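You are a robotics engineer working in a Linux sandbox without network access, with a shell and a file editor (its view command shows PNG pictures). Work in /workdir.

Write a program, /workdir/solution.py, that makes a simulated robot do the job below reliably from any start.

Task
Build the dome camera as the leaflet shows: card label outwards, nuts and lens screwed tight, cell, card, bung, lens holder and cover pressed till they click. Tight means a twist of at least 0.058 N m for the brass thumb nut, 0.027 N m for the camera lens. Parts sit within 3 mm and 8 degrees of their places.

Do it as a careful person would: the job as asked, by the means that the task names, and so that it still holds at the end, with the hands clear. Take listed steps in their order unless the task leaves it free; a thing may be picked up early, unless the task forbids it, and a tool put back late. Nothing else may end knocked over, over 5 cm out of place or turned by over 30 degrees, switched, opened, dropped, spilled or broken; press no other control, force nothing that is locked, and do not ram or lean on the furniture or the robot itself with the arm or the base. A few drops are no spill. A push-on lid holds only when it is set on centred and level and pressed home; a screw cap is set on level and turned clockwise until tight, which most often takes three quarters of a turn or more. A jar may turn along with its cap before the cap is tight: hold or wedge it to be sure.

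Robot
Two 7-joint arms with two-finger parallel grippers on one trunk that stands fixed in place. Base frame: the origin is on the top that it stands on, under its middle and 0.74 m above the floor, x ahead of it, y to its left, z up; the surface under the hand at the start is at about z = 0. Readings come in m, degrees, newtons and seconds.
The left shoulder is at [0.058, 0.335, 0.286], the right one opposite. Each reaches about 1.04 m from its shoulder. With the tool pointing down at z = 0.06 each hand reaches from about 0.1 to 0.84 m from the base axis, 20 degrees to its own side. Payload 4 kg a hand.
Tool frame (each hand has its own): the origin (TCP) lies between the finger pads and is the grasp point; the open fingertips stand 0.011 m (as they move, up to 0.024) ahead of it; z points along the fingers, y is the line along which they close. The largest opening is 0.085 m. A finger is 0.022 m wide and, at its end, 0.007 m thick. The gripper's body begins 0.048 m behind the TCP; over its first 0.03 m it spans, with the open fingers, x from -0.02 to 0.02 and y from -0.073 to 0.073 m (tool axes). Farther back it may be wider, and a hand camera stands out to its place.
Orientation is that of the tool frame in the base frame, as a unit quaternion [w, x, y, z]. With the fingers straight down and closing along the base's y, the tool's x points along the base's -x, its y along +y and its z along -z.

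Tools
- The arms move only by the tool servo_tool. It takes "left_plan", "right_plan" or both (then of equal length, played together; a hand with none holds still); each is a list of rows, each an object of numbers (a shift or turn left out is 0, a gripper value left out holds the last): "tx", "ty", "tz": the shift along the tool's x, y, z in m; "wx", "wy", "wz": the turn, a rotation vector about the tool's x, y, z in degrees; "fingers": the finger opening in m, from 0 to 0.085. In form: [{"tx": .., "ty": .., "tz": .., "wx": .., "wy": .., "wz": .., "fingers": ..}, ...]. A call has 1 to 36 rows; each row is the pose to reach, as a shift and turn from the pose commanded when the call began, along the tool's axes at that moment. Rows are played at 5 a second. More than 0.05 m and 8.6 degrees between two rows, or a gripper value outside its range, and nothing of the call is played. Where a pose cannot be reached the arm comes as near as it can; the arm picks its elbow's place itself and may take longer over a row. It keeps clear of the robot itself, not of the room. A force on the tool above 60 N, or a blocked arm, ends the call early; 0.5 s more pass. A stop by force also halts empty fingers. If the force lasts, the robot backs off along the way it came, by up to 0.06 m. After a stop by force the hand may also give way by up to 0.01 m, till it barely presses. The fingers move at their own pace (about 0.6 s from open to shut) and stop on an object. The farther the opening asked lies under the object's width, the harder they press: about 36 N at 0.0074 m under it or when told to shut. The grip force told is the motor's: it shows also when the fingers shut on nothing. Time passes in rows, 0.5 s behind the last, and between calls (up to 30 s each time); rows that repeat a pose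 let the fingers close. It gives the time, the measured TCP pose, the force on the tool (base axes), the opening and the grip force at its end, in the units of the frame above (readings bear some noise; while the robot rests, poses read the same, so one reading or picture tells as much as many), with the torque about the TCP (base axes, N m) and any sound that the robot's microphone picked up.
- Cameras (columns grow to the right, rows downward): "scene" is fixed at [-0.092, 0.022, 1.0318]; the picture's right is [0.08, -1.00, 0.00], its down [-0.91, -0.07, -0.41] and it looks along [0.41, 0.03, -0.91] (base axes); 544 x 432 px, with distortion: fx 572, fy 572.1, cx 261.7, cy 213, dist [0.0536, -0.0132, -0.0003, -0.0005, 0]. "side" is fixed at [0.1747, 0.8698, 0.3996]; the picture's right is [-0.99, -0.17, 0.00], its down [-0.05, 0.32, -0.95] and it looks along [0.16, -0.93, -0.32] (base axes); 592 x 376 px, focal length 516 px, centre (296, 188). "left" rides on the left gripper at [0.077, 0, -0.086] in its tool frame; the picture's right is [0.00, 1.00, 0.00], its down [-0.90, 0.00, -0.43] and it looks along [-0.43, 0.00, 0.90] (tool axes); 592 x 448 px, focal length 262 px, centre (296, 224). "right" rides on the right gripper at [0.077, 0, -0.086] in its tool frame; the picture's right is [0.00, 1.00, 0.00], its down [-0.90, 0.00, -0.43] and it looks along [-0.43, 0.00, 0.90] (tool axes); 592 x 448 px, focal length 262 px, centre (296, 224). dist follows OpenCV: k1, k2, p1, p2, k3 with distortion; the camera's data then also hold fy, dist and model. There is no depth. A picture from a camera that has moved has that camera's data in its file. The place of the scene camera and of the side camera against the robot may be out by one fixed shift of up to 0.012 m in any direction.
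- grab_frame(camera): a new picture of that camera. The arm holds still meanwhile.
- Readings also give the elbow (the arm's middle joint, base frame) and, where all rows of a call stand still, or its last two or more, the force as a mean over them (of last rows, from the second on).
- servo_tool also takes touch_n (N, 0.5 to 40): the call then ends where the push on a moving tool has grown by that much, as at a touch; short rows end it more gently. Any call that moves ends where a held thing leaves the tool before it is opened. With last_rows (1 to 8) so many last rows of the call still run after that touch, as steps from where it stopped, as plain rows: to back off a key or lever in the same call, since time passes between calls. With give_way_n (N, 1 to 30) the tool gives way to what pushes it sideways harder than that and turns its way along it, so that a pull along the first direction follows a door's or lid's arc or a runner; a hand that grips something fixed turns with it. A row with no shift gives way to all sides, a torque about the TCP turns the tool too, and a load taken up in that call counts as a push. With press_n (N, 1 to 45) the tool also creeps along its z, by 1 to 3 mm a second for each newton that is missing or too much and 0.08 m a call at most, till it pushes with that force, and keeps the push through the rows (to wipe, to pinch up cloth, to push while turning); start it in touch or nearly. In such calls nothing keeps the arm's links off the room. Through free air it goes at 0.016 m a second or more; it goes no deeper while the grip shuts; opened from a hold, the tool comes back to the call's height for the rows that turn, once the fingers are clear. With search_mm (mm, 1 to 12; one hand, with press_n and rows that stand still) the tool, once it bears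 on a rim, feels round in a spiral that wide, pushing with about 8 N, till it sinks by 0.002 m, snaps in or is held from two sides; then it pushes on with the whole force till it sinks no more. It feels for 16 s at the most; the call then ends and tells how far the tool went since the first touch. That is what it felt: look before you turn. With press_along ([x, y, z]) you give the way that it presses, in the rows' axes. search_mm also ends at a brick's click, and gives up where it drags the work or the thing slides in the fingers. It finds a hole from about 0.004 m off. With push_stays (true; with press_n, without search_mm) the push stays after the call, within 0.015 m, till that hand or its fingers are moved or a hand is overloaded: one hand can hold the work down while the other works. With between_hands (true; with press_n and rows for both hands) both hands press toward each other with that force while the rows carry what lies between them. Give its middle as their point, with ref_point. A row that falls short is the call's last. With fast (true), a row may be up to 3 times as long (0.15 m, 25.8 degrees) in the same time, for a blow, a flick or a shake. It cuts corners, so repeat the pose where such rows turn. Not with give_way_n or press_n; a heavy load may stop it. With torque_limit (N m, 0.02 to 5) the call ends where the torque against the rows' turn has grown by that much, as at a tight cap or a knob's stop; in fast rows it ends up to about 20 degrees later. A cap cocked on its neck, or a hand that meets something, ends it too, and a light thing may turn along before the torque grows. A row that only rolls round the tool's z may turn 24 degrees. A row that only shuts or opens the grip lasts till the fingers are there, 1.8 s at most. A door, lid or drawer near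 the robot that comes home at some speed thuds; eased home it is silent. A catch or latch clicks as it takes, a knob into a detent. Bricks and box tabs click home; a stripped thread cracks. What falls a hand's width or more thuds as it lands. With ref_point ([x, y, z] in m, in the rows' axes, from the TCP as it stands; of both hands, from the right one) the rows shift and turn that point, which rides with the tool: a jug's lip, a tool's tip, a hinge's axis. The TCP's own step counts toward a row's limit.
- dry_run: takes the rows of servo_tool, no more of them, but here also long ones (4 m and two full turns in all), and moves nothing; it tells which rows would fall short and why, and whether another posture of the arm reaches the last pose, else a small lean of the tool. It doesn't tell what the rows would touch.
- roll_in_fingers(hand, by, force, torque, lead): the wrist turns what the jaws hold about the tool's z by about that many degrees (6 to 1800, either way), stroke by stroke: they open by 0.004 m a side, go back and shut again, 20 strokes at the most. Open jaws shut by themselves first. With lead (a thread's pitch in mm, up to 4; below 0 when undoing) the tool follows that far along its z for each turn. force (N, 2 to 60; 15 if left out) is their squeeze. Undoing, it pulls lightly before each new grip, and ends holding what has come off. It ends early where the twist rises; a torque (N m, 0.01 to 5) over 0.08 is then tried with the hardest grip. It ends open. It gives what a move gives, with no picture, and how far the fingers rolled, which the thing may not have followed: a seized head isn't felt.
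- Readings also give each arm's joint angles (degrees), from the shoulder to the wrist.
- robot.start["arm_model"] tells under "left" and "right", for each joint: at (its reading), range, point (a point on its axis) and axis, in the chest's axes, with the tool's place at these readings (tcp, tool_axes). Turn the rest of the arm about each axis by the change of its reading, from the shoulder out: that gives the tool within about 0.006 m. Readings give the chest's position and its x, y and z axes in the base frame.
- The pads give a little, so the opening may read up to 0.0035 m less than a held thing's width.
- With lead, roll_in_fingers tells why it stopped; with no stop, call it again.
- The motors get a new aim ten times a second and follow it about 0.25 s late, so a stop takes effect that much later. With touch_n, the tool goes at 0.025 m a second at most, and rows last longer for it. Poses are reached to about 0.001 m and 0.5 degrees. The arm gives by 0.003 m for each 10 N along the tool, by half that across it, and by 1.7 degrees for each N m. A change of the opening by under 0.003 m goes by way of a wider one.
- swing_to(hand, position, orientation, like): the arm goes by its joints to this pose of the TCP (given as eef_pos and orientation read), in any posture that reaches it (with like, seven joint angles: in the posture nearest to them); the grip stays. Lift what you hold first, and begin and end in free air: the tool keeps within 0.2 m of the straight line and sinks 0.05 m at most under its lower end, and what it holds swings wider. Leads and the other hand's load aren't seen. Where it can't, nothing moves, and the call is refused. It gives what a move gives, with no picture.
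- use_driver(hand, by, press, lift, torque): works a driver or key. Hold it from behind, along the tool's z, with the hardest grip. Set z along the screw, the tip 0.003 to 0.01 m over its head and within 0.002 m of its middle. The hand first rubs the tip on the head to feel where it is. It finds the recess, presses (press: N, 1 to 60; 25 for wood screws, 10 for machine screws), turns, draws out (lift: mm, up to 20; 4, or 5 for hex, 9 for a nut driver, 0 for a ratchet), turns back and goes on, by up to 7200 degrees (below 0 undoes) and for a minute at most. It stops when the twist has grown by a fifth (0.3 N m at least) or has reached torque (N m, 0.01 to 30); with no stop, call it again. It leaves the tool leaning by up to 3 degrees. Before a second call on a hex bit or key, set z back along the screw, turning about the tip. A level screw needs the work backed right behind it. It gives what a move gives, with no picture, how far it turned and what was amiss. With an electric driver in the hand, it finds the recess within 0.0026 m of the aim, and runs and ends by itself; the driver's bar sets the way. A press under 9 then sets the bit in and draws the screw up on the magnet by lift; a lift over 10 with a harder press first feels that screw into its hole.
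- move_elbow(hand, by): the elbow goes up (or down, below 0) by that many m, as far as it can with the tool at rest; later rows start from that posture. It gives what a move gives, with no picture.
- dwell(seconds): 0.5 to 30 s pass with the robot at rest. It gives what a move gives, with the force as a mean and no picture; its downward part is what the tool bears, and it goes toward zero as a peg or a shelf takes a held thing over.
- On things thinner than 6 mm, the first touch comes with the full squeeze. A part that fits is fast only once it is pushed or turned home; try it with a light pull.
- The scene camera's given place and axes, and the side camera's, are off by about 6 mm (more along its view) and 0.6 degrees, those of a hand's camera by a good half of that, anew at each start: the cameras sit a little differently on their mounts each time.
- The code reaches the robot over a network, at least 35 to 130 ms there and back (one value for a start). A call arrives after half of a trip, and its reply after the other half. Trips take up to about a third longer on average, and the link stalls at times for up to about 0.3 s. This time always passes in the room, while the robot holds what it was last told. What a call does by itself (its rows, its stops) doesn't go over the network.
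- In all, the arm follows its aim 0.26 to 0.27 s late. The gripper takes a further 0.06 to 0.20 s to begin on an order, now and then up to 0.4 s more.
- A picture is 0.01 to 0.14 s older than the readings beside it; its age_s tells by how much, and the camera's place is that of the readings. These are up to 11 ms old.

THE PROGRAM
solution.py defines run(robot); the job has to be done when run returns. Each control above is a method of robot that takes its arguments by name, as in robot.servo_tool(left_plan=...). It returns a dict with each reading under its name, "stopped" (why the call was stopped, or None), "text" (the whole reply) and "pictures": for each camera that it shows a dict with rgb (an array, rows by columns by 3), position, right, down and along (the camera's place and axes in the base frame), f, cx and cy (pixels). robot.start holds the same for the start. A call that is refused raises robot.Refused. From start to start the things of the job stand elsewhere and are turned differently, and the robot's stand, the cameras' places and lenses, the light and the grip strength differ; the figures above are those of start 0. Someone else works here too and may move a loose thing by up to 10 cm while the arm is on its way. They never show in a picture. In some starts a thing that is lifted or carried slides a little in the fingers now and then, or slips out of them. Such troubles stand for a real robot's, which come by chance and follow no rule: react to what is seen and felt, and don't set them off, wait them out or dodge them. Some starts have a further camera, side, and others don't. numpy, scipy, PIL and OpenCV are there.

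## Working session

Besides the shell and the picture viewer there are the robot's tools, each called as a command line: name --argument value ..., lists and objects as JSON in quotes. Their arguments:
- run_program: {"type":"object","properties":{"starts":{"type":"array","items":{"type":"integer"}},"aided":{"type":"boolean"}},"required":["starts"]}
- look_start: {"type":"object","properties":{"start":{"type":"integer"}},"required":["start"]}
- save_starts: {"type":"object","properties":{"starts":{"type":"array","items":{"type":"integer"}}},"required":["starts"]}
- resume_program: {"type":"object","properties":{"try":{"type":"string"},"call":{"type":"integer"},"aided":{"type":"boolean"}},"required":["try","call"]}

Start 0 reads:
time: 0.0
left_eef_pos: [0.4791, 0.2563, 0.3283]
left_orientation: [0.0, 0.0, 1.0, 0.001]
left_wrist_force: [0.4, 0.8, -0.1]
left_torque: [0.01, -0.01, 0.01]
left_opening: 0.0852
left_finger_force: 0.0
left_joint angles: [-27.5, 25.4, -58.0, 82.3, 21.5, 84.1, 149.8]
left_elbow: [0.2118, 0.4182, 0.6691]
right_eef_pos: [0.5113, -0.185, 0.2448]
right_orientation: [0.001, 0.0, 1.0, 0.0]
right_wrist_force: [0.1, 0.3, 0.2]
right_torque: [0.01, 0.0, -0.02]
right_opening: 0.0852
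right_finger_force: 0.1
right_joint angles: [-11.0, 33.0, -47.5, 84.4, 24.8, 73.4, 141.0]
right_elbow: [0.2778, -0.3788, 0.6416]
chest position: [-0.0002, -0.0, 0.2858]
chest axes: [[1.0, 0.0004, 0.0], [-0.0004, 1.0, 0.0], [0.0, 0.0, 1.0]]
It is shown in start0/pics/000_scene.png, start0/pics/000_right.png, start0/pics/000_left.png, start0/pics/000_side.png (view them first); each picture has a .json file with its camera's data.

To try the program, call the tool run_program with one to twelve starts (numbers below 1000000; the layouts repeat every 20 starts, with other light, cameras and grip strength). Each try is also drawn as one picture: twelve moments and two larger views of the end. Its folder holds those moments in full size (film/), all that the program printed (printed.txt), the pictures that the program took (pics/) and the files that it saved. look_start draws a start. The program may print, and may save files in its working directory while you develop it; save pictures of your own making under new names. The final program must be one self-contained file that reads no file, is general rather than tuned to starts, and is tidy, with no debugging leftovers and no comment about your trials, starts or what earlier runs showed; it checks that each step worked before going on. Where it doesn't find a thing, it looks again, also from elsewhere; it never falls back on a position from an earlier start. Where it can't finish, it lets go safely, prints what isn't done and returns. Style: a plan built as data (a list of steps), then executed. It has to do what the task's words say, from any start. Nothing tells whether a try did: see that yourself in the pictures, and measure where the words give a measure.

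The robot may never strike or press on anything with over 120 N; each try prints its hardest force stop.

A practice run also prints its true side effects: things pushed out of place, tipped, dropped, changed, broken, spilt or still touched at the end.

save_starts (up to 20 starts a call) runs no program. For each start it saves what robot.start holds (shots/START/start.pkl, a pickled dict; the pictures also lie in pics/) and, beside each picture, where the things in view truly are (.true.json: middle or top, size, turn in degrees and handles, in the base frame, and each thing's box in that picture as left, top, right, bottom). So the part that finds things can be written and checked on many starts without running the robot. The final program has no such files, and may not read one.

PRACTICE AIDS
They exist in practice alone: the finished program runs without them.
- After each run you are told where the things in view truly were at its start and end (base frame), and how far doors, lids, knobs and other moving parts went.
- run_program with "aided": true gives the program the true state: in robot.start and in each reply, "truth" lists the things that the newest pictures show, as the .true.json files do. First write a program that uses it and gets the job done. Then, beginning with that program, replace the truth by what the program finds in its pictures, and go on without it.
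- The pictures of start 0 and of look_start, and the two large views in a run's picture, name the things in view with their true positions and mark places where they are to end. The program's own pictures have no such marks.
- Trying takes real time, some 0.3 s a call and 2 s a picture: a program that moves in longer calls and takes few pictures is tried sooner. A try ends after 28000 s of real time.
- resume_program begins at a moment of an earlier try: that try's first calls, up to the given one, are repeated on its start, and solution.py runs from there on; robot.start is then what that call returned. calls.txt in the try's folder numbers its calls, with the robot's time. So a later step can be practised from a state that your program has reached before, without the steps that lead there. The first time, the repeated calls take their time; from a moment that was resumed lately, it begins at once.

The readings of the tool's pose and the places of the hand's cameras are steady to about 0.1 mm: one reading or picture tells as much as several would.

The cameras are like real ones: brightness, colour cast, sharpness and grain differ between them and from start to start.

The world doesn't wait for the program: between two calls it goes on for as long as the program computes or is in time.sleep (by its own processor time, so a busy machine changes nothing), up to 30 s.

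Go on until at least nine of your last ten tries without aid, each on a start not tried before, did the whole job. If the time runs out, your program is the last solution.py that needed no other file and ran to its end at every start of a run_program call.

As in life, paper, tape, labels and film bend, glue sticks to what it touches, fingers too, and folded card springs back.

```bash
cd /workdir; ls -laR . | head -50; cat start0/pics/*.json; nproc; free -g; python3 -V; pip list 2>/dev/null
```

```text
.:
total 16
drwxr-xr-x  4 agent agent 4096 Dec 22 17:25 .
drwxr-xr-x 22 root  root  4096 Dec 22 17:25 ..
drwxr-xr-x  2 agent agent 4096 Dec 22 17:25 pics
drwxr-xr-x  3 agent agent 4096 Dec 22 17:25 start0

./pics:
total 8
drwxr-xr-x 2 agent agent 4096 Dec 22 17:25 .
drwxr-xr-x 4 agent agent 4096 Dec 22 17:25 ..

./start0:
total 12
drwxr-xr-x 3 agent agent 4096 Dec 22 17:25 .
drwxr-xr-x 4 agent agent 4096 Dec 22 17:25 ..
drwxr-xr-x 2 agent agent 4096 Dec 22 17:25 pics

./start0/pics:
total 1308
drwxr-xr-x 2 agent agent   4096 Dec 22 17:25 .
drwxr-xr-x 3 agent agent   4096 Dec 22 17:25 ..
-rw-r--r-- 1 agent agent    194 Jan  1  1970 000_left.json
-rw-r--r-- 1 agent agent 336631 Jan  1  1970 000_left.png
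-rw-r--r-- 1 agent agent    193 Jan  1  1970 000_right.json
-rw-r--r-- 1 agent agent 321656 Jan  1  1970 000_right.png
-rw-r--r-- 1 agent agent    276 Jan  1  1970 000_scene.json
-rw-r--r-- 1 agent agent 334591 Jan  1  1970 000_scene.png
-rw-r--r-- 1 agent agent    198 Jan  1  1970 000_side.json
-rw-r--r-- 1 agent agent 312662 Jan  1  1970 000_side.png
{"position": [0.4025, 0.2559, 0.416], "right": [-0.0011, 1.0, 0.0014], "down": [0.9029, 0.0004, 0.4298], "along": [0.4298, 0.0018, -0.9029], "f": 262.5, "cx": 296.0, "cy": 224.0, "age_s": 0.042}{"position": [0.4355, -0.1861, 0.3296], "right": [-0.0008, 1.0, 0.0014], "down": [0.9023, 0.0002, 0.431], "along": [0.431, 0.0016, -0.9023], "f": 262.5, "cx": 296.0, "cy": 224.0, "age_s": 0.03}{"position": [-0.092, 0.022, 1.0318], "right": [0.0768, -0.997, 0.0], "down": [-0.9104, -0.0701, -0.4078], "along": [0.4066, 0.0313, -0.9131], "f": 572.0, "cx": 261.7, "cy": 213.0, "fy": 572.1, "dist": [0.0536, -0.0132, -0.0003, -0.0005, 0], "model": "radial", "age_s": 0.044}{"position": [0.1747, 0.8698, 0.3996], "right": [-0.9858, -0.168, 0.0], "down": [-0.0546, 0.3202, -0.9458], "along": [0.1589, -0.9323, -0.3248], "f": 516.5, "cx": 296.0, "cy": 188.0, "age_s": 0.041}2
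               total        used        free      shared  buff/cache   available
Mem:               3           0           3           0           0           3
Swap:              0           0           0
Python 3.13.15
```

View /workdir/start0/pics/000_scene.png

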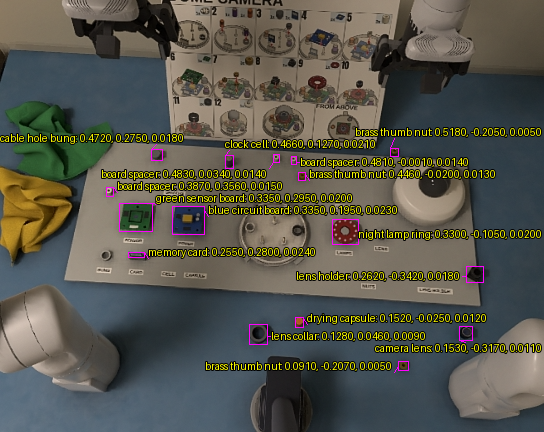

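View /workdir/start0/pics/000_right.png

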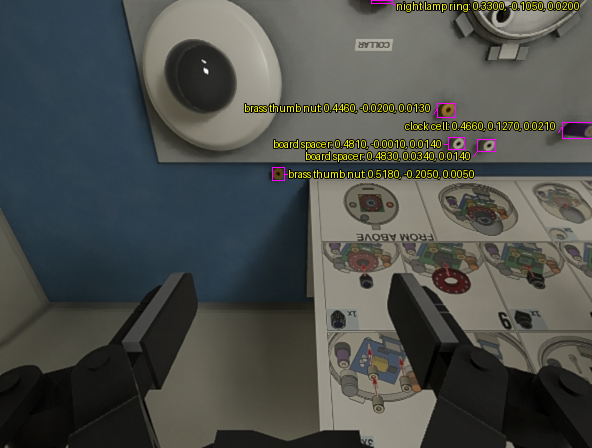

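View /workdir/start0/pics/000_left.png

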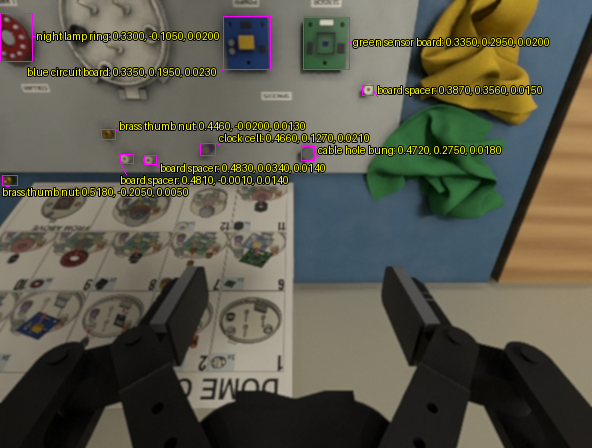

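View /workdir/start0/pics/000_side.png

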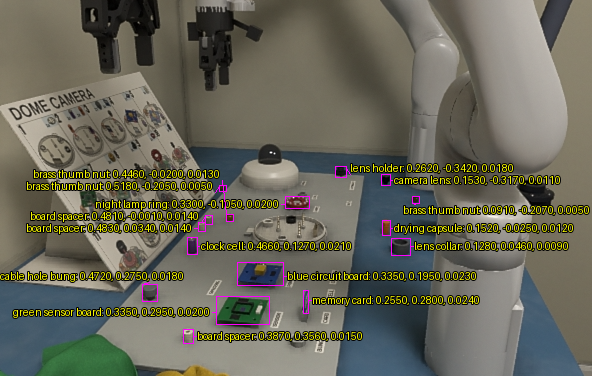

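save_starts --starts '[0,1,2,3,4,5,6,7,8,9,10,11,12,13,14,15,16,17,18,19]'

```text
shots/0: start.pkl, pics/000_scene.true.json, pics/000_right.true.json, pics/000_left.true.json, pics/000_side.true.json
shots/1: start.pkl, pics/000_scene.true.json, pics/000_right.true.json, pics/000_left.true.json, pics/000_side.true.json
shots/2: start.pkl, pics/000_scene.true.json, pics/000_right.true.json, pics/000_left.true.json, pics/000_side.true.json
shots/3: start.pkl, pics/000_scene.true.json, pics/000_right.true.json, pics/000_left.true.json, pics/000_side.true.json
shots/4: start.pkl, pics/000_scene.true.json, pics/000_right.true.json, pics/000_left.true.json, pics/000_side.true.json
shots/5: start.pkl, pics/000_scene.true.json, pics/000_right.true.json, pics/000_left.true.json, pics/000_side.true.json
shots/6: start.pkl, pics/000_scene.true.json, pics/000_right.true.json, pics/000_left.true.json, pics/000_side.true.json
shots/7: start.pkl, pics/000_scene.true.json, pics/000_right.true.json, pics/000_left.true.json, pics/000_side.true.json
shots/8: start.pkl, pics/000_scene.true.json, pics/000_right.true.json, pics/000_left.true.json, pics/000_side.true.json
shots/9: start.pkl, pics/000_scene.true.json, pics/000_right.true.json, pics/000_left.true.json, pics/000_side.true.json
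shots/10: start.pkl, pics/000_scene.true.json, pics/000_right.true.json, pics/000_left.true.json, pics/000_side.true.json
shots/11: start.pkl, pics/000_scene.true.json, pics/000_right.true.json, pics/000_left.true.json, pics/000_side.true.json
shots/12: start.pkl, pics/000_scene.true.json, pics/000_right.true.json, pics/000_left.true.json, pics/000_side.true.json
shots/13: start.pkl, pics/000_scene.true.json, pics/000_right.true.json, pics/000_left.true.json, pics/000_side.true.json
shots/14: start.pkl, pics/000_scene.true.json, pics/000_right.true.json, pics/000_left.true.json, pics/000_side.true.json
shots/15: start.pkl, pics/000_scene.true.json, pics/000_right.true.json, pics/000_left.true.json, pics/000_side.true.json
shots/16: start.pkl, pics/000_scene.true.json, pics/000_right.true.json, pics/000_left.true.json, pics/000_side.true.json
shots/17: start.pkl, pics/000_scene.true.json, pics/000_right.true.json, pics/000_left.true.json, pics/000_side.true.json
shots/18: start.pkl, pics/000_scene.true.json, pics/000_right.true.json, pics/000_left.true.json, pics/000_side.true.json
shots/19: start.pkl, pics/000_scene.true.json, pics/000_right.true.json, pics/000_left.true.json, pics/000_side.true.json
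```

```bash
cd /workdir; ls -R shots/0 shots/1; cat shots/0/pics/000_scene.true.json; echo; python3 -c "
import pickle
s=pickle.load(open('shots/0/start.pkl','rb'))
for k,v in s.items():
    if k=='pictures':
        for c,p in v.items(): print(c,{a:(b if a!='rgb' else b.shape) for a,b in p.items()})
    else: print(k,':',v)
"; python3 -c "import numpy,scipy,cv2,PIL; print(numpy.__version__,scipy.__version__,cv2.__version__,PIL.__version__)"; python3 -m pip list 2>/dev/null; which gcc g++ cc
```

```text
shots/0:
pics
start.pkl

shots/0/pics:
000_left.json
000_left.png
000_left.true.json
000_right.json
000_right.png
000_right.true.json
000_scene.json
000_scene.png
000_scene.true.json
000_side.json
000_side.png
000_side.true.json

shots/1:
pics
start.pkl

shots/1/pics:
000_left.json
000_left.png
000_left.true.json
000_right.json
000_right.png
000_right.true.json
000_scene.json
000_scene.png
000_scene.true.json
000_side.json
000_side.png
000_side.true.json
{"time_s": 0.0, "things": [{"name": "drying capsule", "centre": [0.152, -0.025, 0.012], "size": [0.013, 0.013, 0.024], "yaw": -26.0, "tilt": 0, "foot_top_z": [0.0, 0.024], "box": [295, 317, 303, 327]}, {"name": "blue circuit board", "centre": [0.335, 0.195, 0.023], "size": [0.056, 0.056, 0.011], "yaw": -90.0, "tilt": 0, "foot_top_z": [0.017, 0.028], "box": [172, 206, 204, 234]}, {"name": "green sensor board", "centre": [0.335, 0.295, 0.02], "size": [0.056, 0.056, 0.006], "yaw": -90.0, "tilt": 0, "foot_top_z": [0.017, 0.023], "box": [119, 203, 152, 231]}, {"name": "board spacer", "centre": [0.387, 0.356, 0.015], "size": [0.012, 0.012, 0.012], "yaw": 143.0, "tilt": 0, "foot_top_z": [0.008, 0.021], "box": [106, 187, 113, 196]}, {"name": "board spacer", "centre": [0.483, 0.034, 0.014], "size": [0.012, 0.012, 0.012], "yaw":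 -149.0, "tilt": 0, "foot_top_z": [0.008, 0.02], "box": [273, 154, 279, 162]}, {"name": "board spacer", "centre": [0.481, -0.001, 0.014], "size": [0.012, 0.012, 0.012], "yaw": 56.0, "tilt": 0, "foot_top_z": [0.008, 0.02], "box": [291, 156, 296, 164]}, {"name": "night lamp ring", "centre": [0.33, -0.105, 0.02], "size": [0.05, 0.05, 0.006], "yaw": -90.0, "tilt": 0, "foot_top_z": [0.017, 0.023], "box": [332, 219, 358, 244]}, {"name": "lens collar", "centre": [0.128, 0.046, 0.009], "size": [0.031, 0.031, 0.018], "yaw": 12.0, "tilt": 0, "foot_top_z": [0.0, 0.018], "box": [249, 324, 267, 344]}, {"name": "clock cell", "centre": [0.466, 0.127, 0.021], "size": [0.014, 0.014, 0.026], "yaw": 159.0, "tilt": 0, "foot_top_z": [0.008, 0.035], "box": [225, 155, 233, 168]}, {"name": "memory card", "centre": [0.255, 0.28, 0.024], "size": [0.024, 0.002, 0.032], "yaw": -90.0, "tilt": 0, "foot_top_z": [0.008, 0.04], "box": [128, 252, 144, 257]}, {"name": "cable hole bung", "centre": [0.472, 0.275, 0.018], "size": [0.019, 0.019, 0.019], "yaw": -4.0, "tilt": 0, "foot_top_z": [0.008, 0.027], "box": [151, 149, 162, 160]}, {"name": "brass thumb nut", "centre": [0.446, -0.02, 0.013], "size": [0.014, 0.013, 0.01], "yaw": -64.0, "tilt": 0, "foot_top_z": [0.008, 0.018], "box": [298, 172, 305, 180]}, {"name": "brass thumb nut", "centre": [0.091, -0.207, 0.005], "size": [0.014, 0.013, 0.01], "yaw": 52.0, "tilt": 0, "foot_top_z": [0.0, 0.01], "box": [398, 361, 408, 370]}, {"name": "brass thumb nut", "centre": [0.518, -0.205, 0.005], "size": [0.014, 0.013, 0.01], "yaw": 149.0, "tilt": 0, "foot_top_z": [0.0, 0.01], "box": [390, 148, 398, 156]}, {"name": "lens holder", "centre": [0.262, -0.342, 0.018], "size": [0.02, 0.02, 0.02], "yaw": 60.0, "tilt": 0, "foot_top_z": [0.008, 0.028], "box": [466, 266, 483,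 282]}, {"name": "camera lens", "centre": [0.153, -0.317, 0.011], "size": [0.02, 0.02, 0.021], "yaw": -138.0, "tilt": 0, "foot_top_z": [0.0, 0.021], "box": [459, 326, 472, 340]}]}
stopped : None
text : time: 0.0
left_eef_pos: [0.4791, 0.2563, 0.3283]
left_orientation: [0.0, 0.0, 1.0, 0.001]
left_wrist_force: [0.4, 0.8, -0.1]
left_torque: [0.01, -0.01, 0.01]
left_opening: 0.0852
left_finger_force: 0.0
left_joint angles: [-27.5, 25.4, -58.0, 82.3, 21.5, 84.1, 149.8]
left_elbow: [0.2118, 0.4182, 0.6691]
right_eef_pos: [0.5113, -0.185, 0.2448]
right_orientation: [0.001, 0.0, 1.0, 0.0]
right_wrist_force: [0.1, 0.3, 0.2]
right_torque: [0.01, 0.0, -0.02]
right_opening: 0.0852
right_finger_force: 0.1
right_joint angles: [-11.0, 33.0, -47.5, 84.4, 24.8, 73.4, 141.0]
right_elbow: [0.2778, -0.3788, 0.6416]
chest position: [-0.0002, -0.0, 0.2858]
chest axes: [[1.0, 0.0004, 0.0], [-0.0004, 1.0, 0.0], [0.0, 0.0, 1.0]]
time : 0.0
left_eef_pos : [0.4791, 0.2563, 0.3283]
left_orientation : [0.0, 0.0, 1.0, 0.001]
left_wrist_force : [0.4, 0.8, -0.1]
left_torque : [0.01, -0.01, 0.01]
left_opening : 0.0852
left_finger_force : 0.0
left_joint angles : [-27.5, 25.4, -58.0, 82.3, 21.5, 84.1, 149.8]
left_elbow : [0.2118, 0.4182, 0.6691]
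right_eef_pos : [0.5113, -0.185, 0.2448]
right_orientation : [0.001, 0.0, 1.0, 0.0]
right_wrist_force : [0.1, 0.3, 0.2]
right_torque : [0.01, 0.0, -0.02]
right_opening : 0.0852
right_finger_force : 0.1
right_joint angles : [-11.0, 33.0, -47.5, 84.4, 24.8, 73.4, 141.0]
right_elbow : [0.2778, -0.3788, 0.6416]
chest position : [-0.0002, -0.0, 0.2858]
chest axes : [[1.0, 0.0004, 0.0], [-0.0004, 1.0, 0.0], [0.0, 0.0, 1.0]]
scene {'position': array([-0.092 ,  0.022 ,  1.0318]), 'right': array([ 0.0768, -0.997 ,  0.    ]), 'down': array([-0.9104, -0.0701, -0.4078]), 'along': array([ 0.4066,  0.0313, -0.9131]), 'f': 572.0, 'cx': 261.7, 'cy': 213.0, 'fy': 572.1, 'dist': array([ 0.0536, -0.0132, -0.0003, -0.0005,  0.    ]), 'model': 'radial', 'age_s': 0.044, 'rgb': (432, 544, 3)}
right {'position': array([ 0.4355, -0.1861,  0.3296]), 'right': array([-8.0e-04,  1.0e+00,  1.4e-03]), 'down': array([9.023e-01, 2.000e-04, 4.310e-01]), 'along': array([ 0.431 ,  0.0016, -0.9023]), 'f': 262.5, 'cx': 296.0, 'cy': 224.0, 'age_s': 0.03, 'rgb': (448, 592, 3)}
left {'position': array([0.4025, 0.2559, 0.416 ]), 'right': array([-0.0011,  1.    ,  0.0014]), 'down': array([9.029e-01, 4.000e-04, 4.298e-01]), 'along': array([ 0.4298,  0.0018, -0.9029]), 'f': 262.5, 'cx': 296.0, 'cy': 224.0, 'age_s': 0.042, 'rgb': (448, 592, 3)}
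side {'position': array([0.1747, 0.8698, 0.3996]), 'right': array([-0.9858, -0.168 ,  0.    ]), 'down': array([-0.0546,  0.3202, -0.9458]), 'along': array([ 0.1589, -0.9323, -0.3248]), 'f': 516.5, 'cx': 296.0, 'cy': 188.0, 'age_s': 0.041, 'rgb': (376, 592, 3)}
arm_model : {'left': {'at': [-27.54, 25.39, -58.03, 82.29, 21.49, 84.08, 149.82], 'range': [[-175.0, 175.0], [-126.0, 126.0], [-175.0, 175.0], [2.0, 145.0], [-175.0, 175.0], [-117.0, 117.0], [-175.0, 175.0]], 'point': [[0.06, 0.33, -0.1283], [0.0575, 0.3348, 0.0], [0.1346, 0.3821, 0.1901], [0.2118, 0.4186, 0.3825], [0.3883, 0.3092, 0.3632], [0.4793, 0.2561, 0.3522], [0.4792, 0.2561, 0.1847]], 'axis': [[0.0, 0.0, -1.0], [-0.4623, 0.8867, 0.0], [0.3802, 0.1983, 0.9034], [0.4347, 0.8238, -0.3638], [0.86, -0.4996, -0.1038], [0.5024, 0.8646, 0.0007], [-0.0001, 0.0009, -1.0]], 'slides': [False, False, False, False, False, False, False], 'tcp': [0.4792, 0.2563, 0.0427], 'tool_axes': [[-1.0, -0.0004, 0.0001], [-0.0004, 1.0, 0.0009], [-0.0001, 0.0009, -1.0]]}, 'right': {'at': [-11.0, 33.0, -47.51, 84.42, 24.78, 73.38, 141.03], 'range': [[-175.0, 175.0], [-126.0, 126.0], [-175.0, 175.0], [2.0, 145.0], [-175.0, 175.0], [-117.0, 117.0], [-175.0, 175.0]], 'point': [[0.06, -0.33, -0.1283], [0.059, -0.3353, 0.0], [0.1702, -0.3634, 0.1765], [0.2797, -0.3803, 0.3555], [0.432, -0.2497, 0.2987], [0.5108, -0.1857, 0.2686], [0.5109, -0.1854, 0.1011]], 'axis': [[0.0, 0.0, 1.0], [0.1908, 0.9816, 0.0], [-0.5346, 0.1039, -0.8387], [-0.4783, 0.781, 0.4016], [-0.7454, -0.6028, 0.2845], [-0.6288, 0.7776, -0.0002], [-0.0013, -0.0008, 1.0]], 'slides': [False, False, False, False, False, False, False], 'tcp': [0.5111, -0.1853, -0.0409], 'tool_axes': [[-1.0, 0.0002, -0.0013], [0.0002, 1.0, 0.0008], [0.0013, 0.0008, -1.0]]}}
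2.3.5 1.16.1 4.12.0 12.3.0which: no gcc in (/usr/local/sbin:/usr/local/bin:/usr/sbin:/usr/bin:/sbin:/bin)
which: no g++ in (/usr/local/sbin:/usr/local/bin:/usr/sbin:/usr/bin:/sbin:/bin)
which: no cc in (/usr/local/sbin:/usr/local/bin:/usr/sbin:/usr/bin:/sbin:/bin)
```

```bash
cd /workdir; mkdir -p v; python3 -c "
import pickle,cv2,numpy as np
ims=[]
for i in range(20):
    s=pickle.load(open(f'shots/{i}/start.pkl','rb'))
    im=s['pictures']['scene']['rgb'][:,:,::-1].copy()
    cv2.putText(im,str(i),(5,20),0,0.7,(0,255,255),2)
    ims.append(im)
    print(i,[(c,p['rgb'].shape[:2],round(p['f'])) for c,p in s['pictures'].items()],s['pictures']['scene']['position'],s['left_eef_pos'],s['right_eef_pos'],s['chest position'])
for k in range(0,20,6):
    g=ims[k:k+6]
    H=max(i.shape[0] for i in g);W=max(i.shape[1] for i in g)
    o=np.zeros((2*H,3*W,3),np.uint8)
    for j,im in enumerate(g): o[j//3*H:j//3*H+im.shape[0],j%3*W:j%3*W+im.shape[1]]=im
    cv2.imwrite(f'v/scenes{k}.png',o)
"
```

```text
0 [('scene', (432, 544), 572), ('right', (448, 592), 262), ('left', (448, 592), 262), ('side', (376, 592), 516)] [-0.092   0.022   1.0318] [0.4791, 0.2563, 0.3283] [0.5113, -0.185, 0.2448] [-0.0002, -0.0, 0.2858]
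1 [('scene', (432, 544), 509), ('right', (448, 592), 262), ('left', (448, 592), 262), ('side', (376, 592), 516)] [0.2813 0.7462 0.7189] [0.4275, 0.1685, 0.3111] [0.4333, -0.1543, 0.2614] [0.0, 0.0001, 0.2858]
2 [('scene', (432, 544), 593), ('right', (448, 592), 262), ('left', (448, 592), 262), ('side', (376, 592), 516)] [0.2894 0.8242 0.7425] [0.4664, 0.4983, 0.2774] [0.3761, -0.0181, 0.2643] [-0.0001, -0.0002, 0.2859]
3 [('scene', (432, 544), 520), ('right', (448, 592), 262), ('left', (448, 592), 262), ('side', (376, 592), 445)] [-0.2476  0.4852  0.7117] [0.5433, 0.0045, 0.34] [0.4256, -0.4607, 0.2587] [-0.0003, 0.0002, 0.2858]
4 [('scene', (432, 544), 586), ('right', (448, 592), 262), ('left', (448, 592), 262), ('side', (376, 592), 516)] [0.3501 0.6434 0.6975] [0.3608, 0.1077, 0.3511] [0.5026, -0.2065, 0.2938] [0.0, 0.0, 0.2859]
5 [('scene', (432, 544), 536), ('right', (448, 592), 262), ('left', (448, 592), 262), ('side', (376, 592), 455)] [0.2719 0.7908 0.6607] [0.5241, 0.3111, 0.2618] [0.4278, -0.1693, 0.3388] [0.0, 0.0001, 0.2856]
6 [('scene', (432, 544), 584), ('right', (448, 592), 262), ('left', (448, 592), 262), ('side', (376, 592), 503)] [0.4794 0.7072 0.3651] [0.4364, 0.1451, 0.3075] [0.4476, -0.3083, 0.3294] [0.0001, -0.0, 0.2857]
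7 [('scene', (432, 544), 432), ('right', (448, 592), 262), ('left', (448, 592), 262), ('side', (376, 592), 424)] [0.232  0.6117 0.6604] [0.4323, 0.1571, 0.2983] [0.4583, -0.2929, 0.2576] [0.0001, 0.0001, 0.2857]
8 [('scene', (432, 544), 538), ('right', (448, 592), 262), ('left', (448, 592), 262), ('side', (376, 592), 437)] [0.2084 0.8059 0.6411] [0.4798, 0.2551, 0.3089] [0.4423, -0.1265, 0.3143] [-0.0, -0.0001, 0.2857]
9 [('scene', (432, 544), 474), ('right', (448, 592), 262), ('left', (448, 592), 262), ('side', (376, 592), 452)] [0.4164 0.6242 0.7485] [0.5353, 0.0933, 0.2808] [0.4731, -0.2677, 0.3272] [0.0001, 0.0001, 0.286]
10 [('scene', (432, 544), 582), ('right', (448, 592), 262), ('left', (448, 592), 262), ('side', (376, 592), 516)] [0.3192 0.8481 0.4043] [0.4025, 0.2221, 0.2808] [0.4421, -0.1259, 0.329] [-0.0001, 0.0001, 0.2858]
11 [('scene', (432, 544), 514), ('right', (448, 592), 262), ('left', (448, 592), 262), ('side', (376, 592), 503)] [0.5407 0.5314 0.8055] [0.4427, 0.124, 0.3163] [0.419, -0.1895, 0.3373] [0.0, 0.0, 0.2857]
12 [('scene', (432, 544), 592), ('right', (448, 592), 262), ('left', (448, 592), 262), ('side', (376, 592), 398)] [0.5771 0.7941 0.5028] [0.4883, 0.2388, 0.3145] [0.5016, -0.2088, 0.287] [0.0001, -0.0001, 0.2858]
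13 [('scene', (432, 544), 550), ('right', (448, 592), 262), ('left', (448, 592), 262), ('side', (376, 592), 516)] [0.3914 0.6718 0.8963] [0.5092, 0.3994, 0.2485] [0.372, -0.0541, 0.3447] [-0.0001, -0.0001, 0.2857]
14 [('scene', (432, 544), 528), ('right', (448, 592), 262), ('left', (448, 592), 262), ('side', (376, 592), 495)] [0.111  0.9155 0.3326] [0.4618, 0.287, 0.2726] [0.3753, -0.0276, 0.3153] [-0.0, -0.0, 0.2857]
15 [('scene', (432, 544), 548), ('right', (448, 592), 262), ('left', (448, 592), 262), ('side', (376, 592), 513)] [-0.2879  0.3858  0.7315] [0.4457, 0.1129, 0.272] [0.4624, -0.2862, 0.2879] [-0.0001, 0.0001, 0.2857]
16 [('scene', (432, 544), 593), ('right', (448, 592), 262), ('left', (448, 592), 262), ('side', (376, 592), 516)] [0.3658 0.5162 0.6778] [0.3748, -0.0315, 0.2757] [0.4933, -0.5705, 0.2802] [0.0001, 0.0001, 0.2859]
17 [('scene', (432, 544), 497), ('right', (448, 592), 262), ('left', (448, 592), 262), ('side', (376, 592), 516)] [-0.1126 -0.4203  0.9083] [0.4577, 0.2936, 0.3334] [0.4359, -0.1465, 0.2974] [0.0002, 0.0001, 0.286]
18 [('scene', (432, 544), 529), ('right', (448, 592), 262), ('left', (448, 592), 262), ('side', (376, 592), 516)] [0.5548 0.633  0.3808] [0.5376, 0.0791, 0.3128] [0.4717, -0.4129, 0.2458] [0.0, 0.0, 0.2858]
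19 [('scene', (432, 544), 574), ('right', (448, 592), 262), ('left', (448, 592), 262), ('side', (376, 592), 516)] [0.3818 0.7438 0.7258] [0.4554, 0.297, 0.2518] [0.4309, -0.1602, 0.3509] [0.0001, 0.0001, 0.2857]
```

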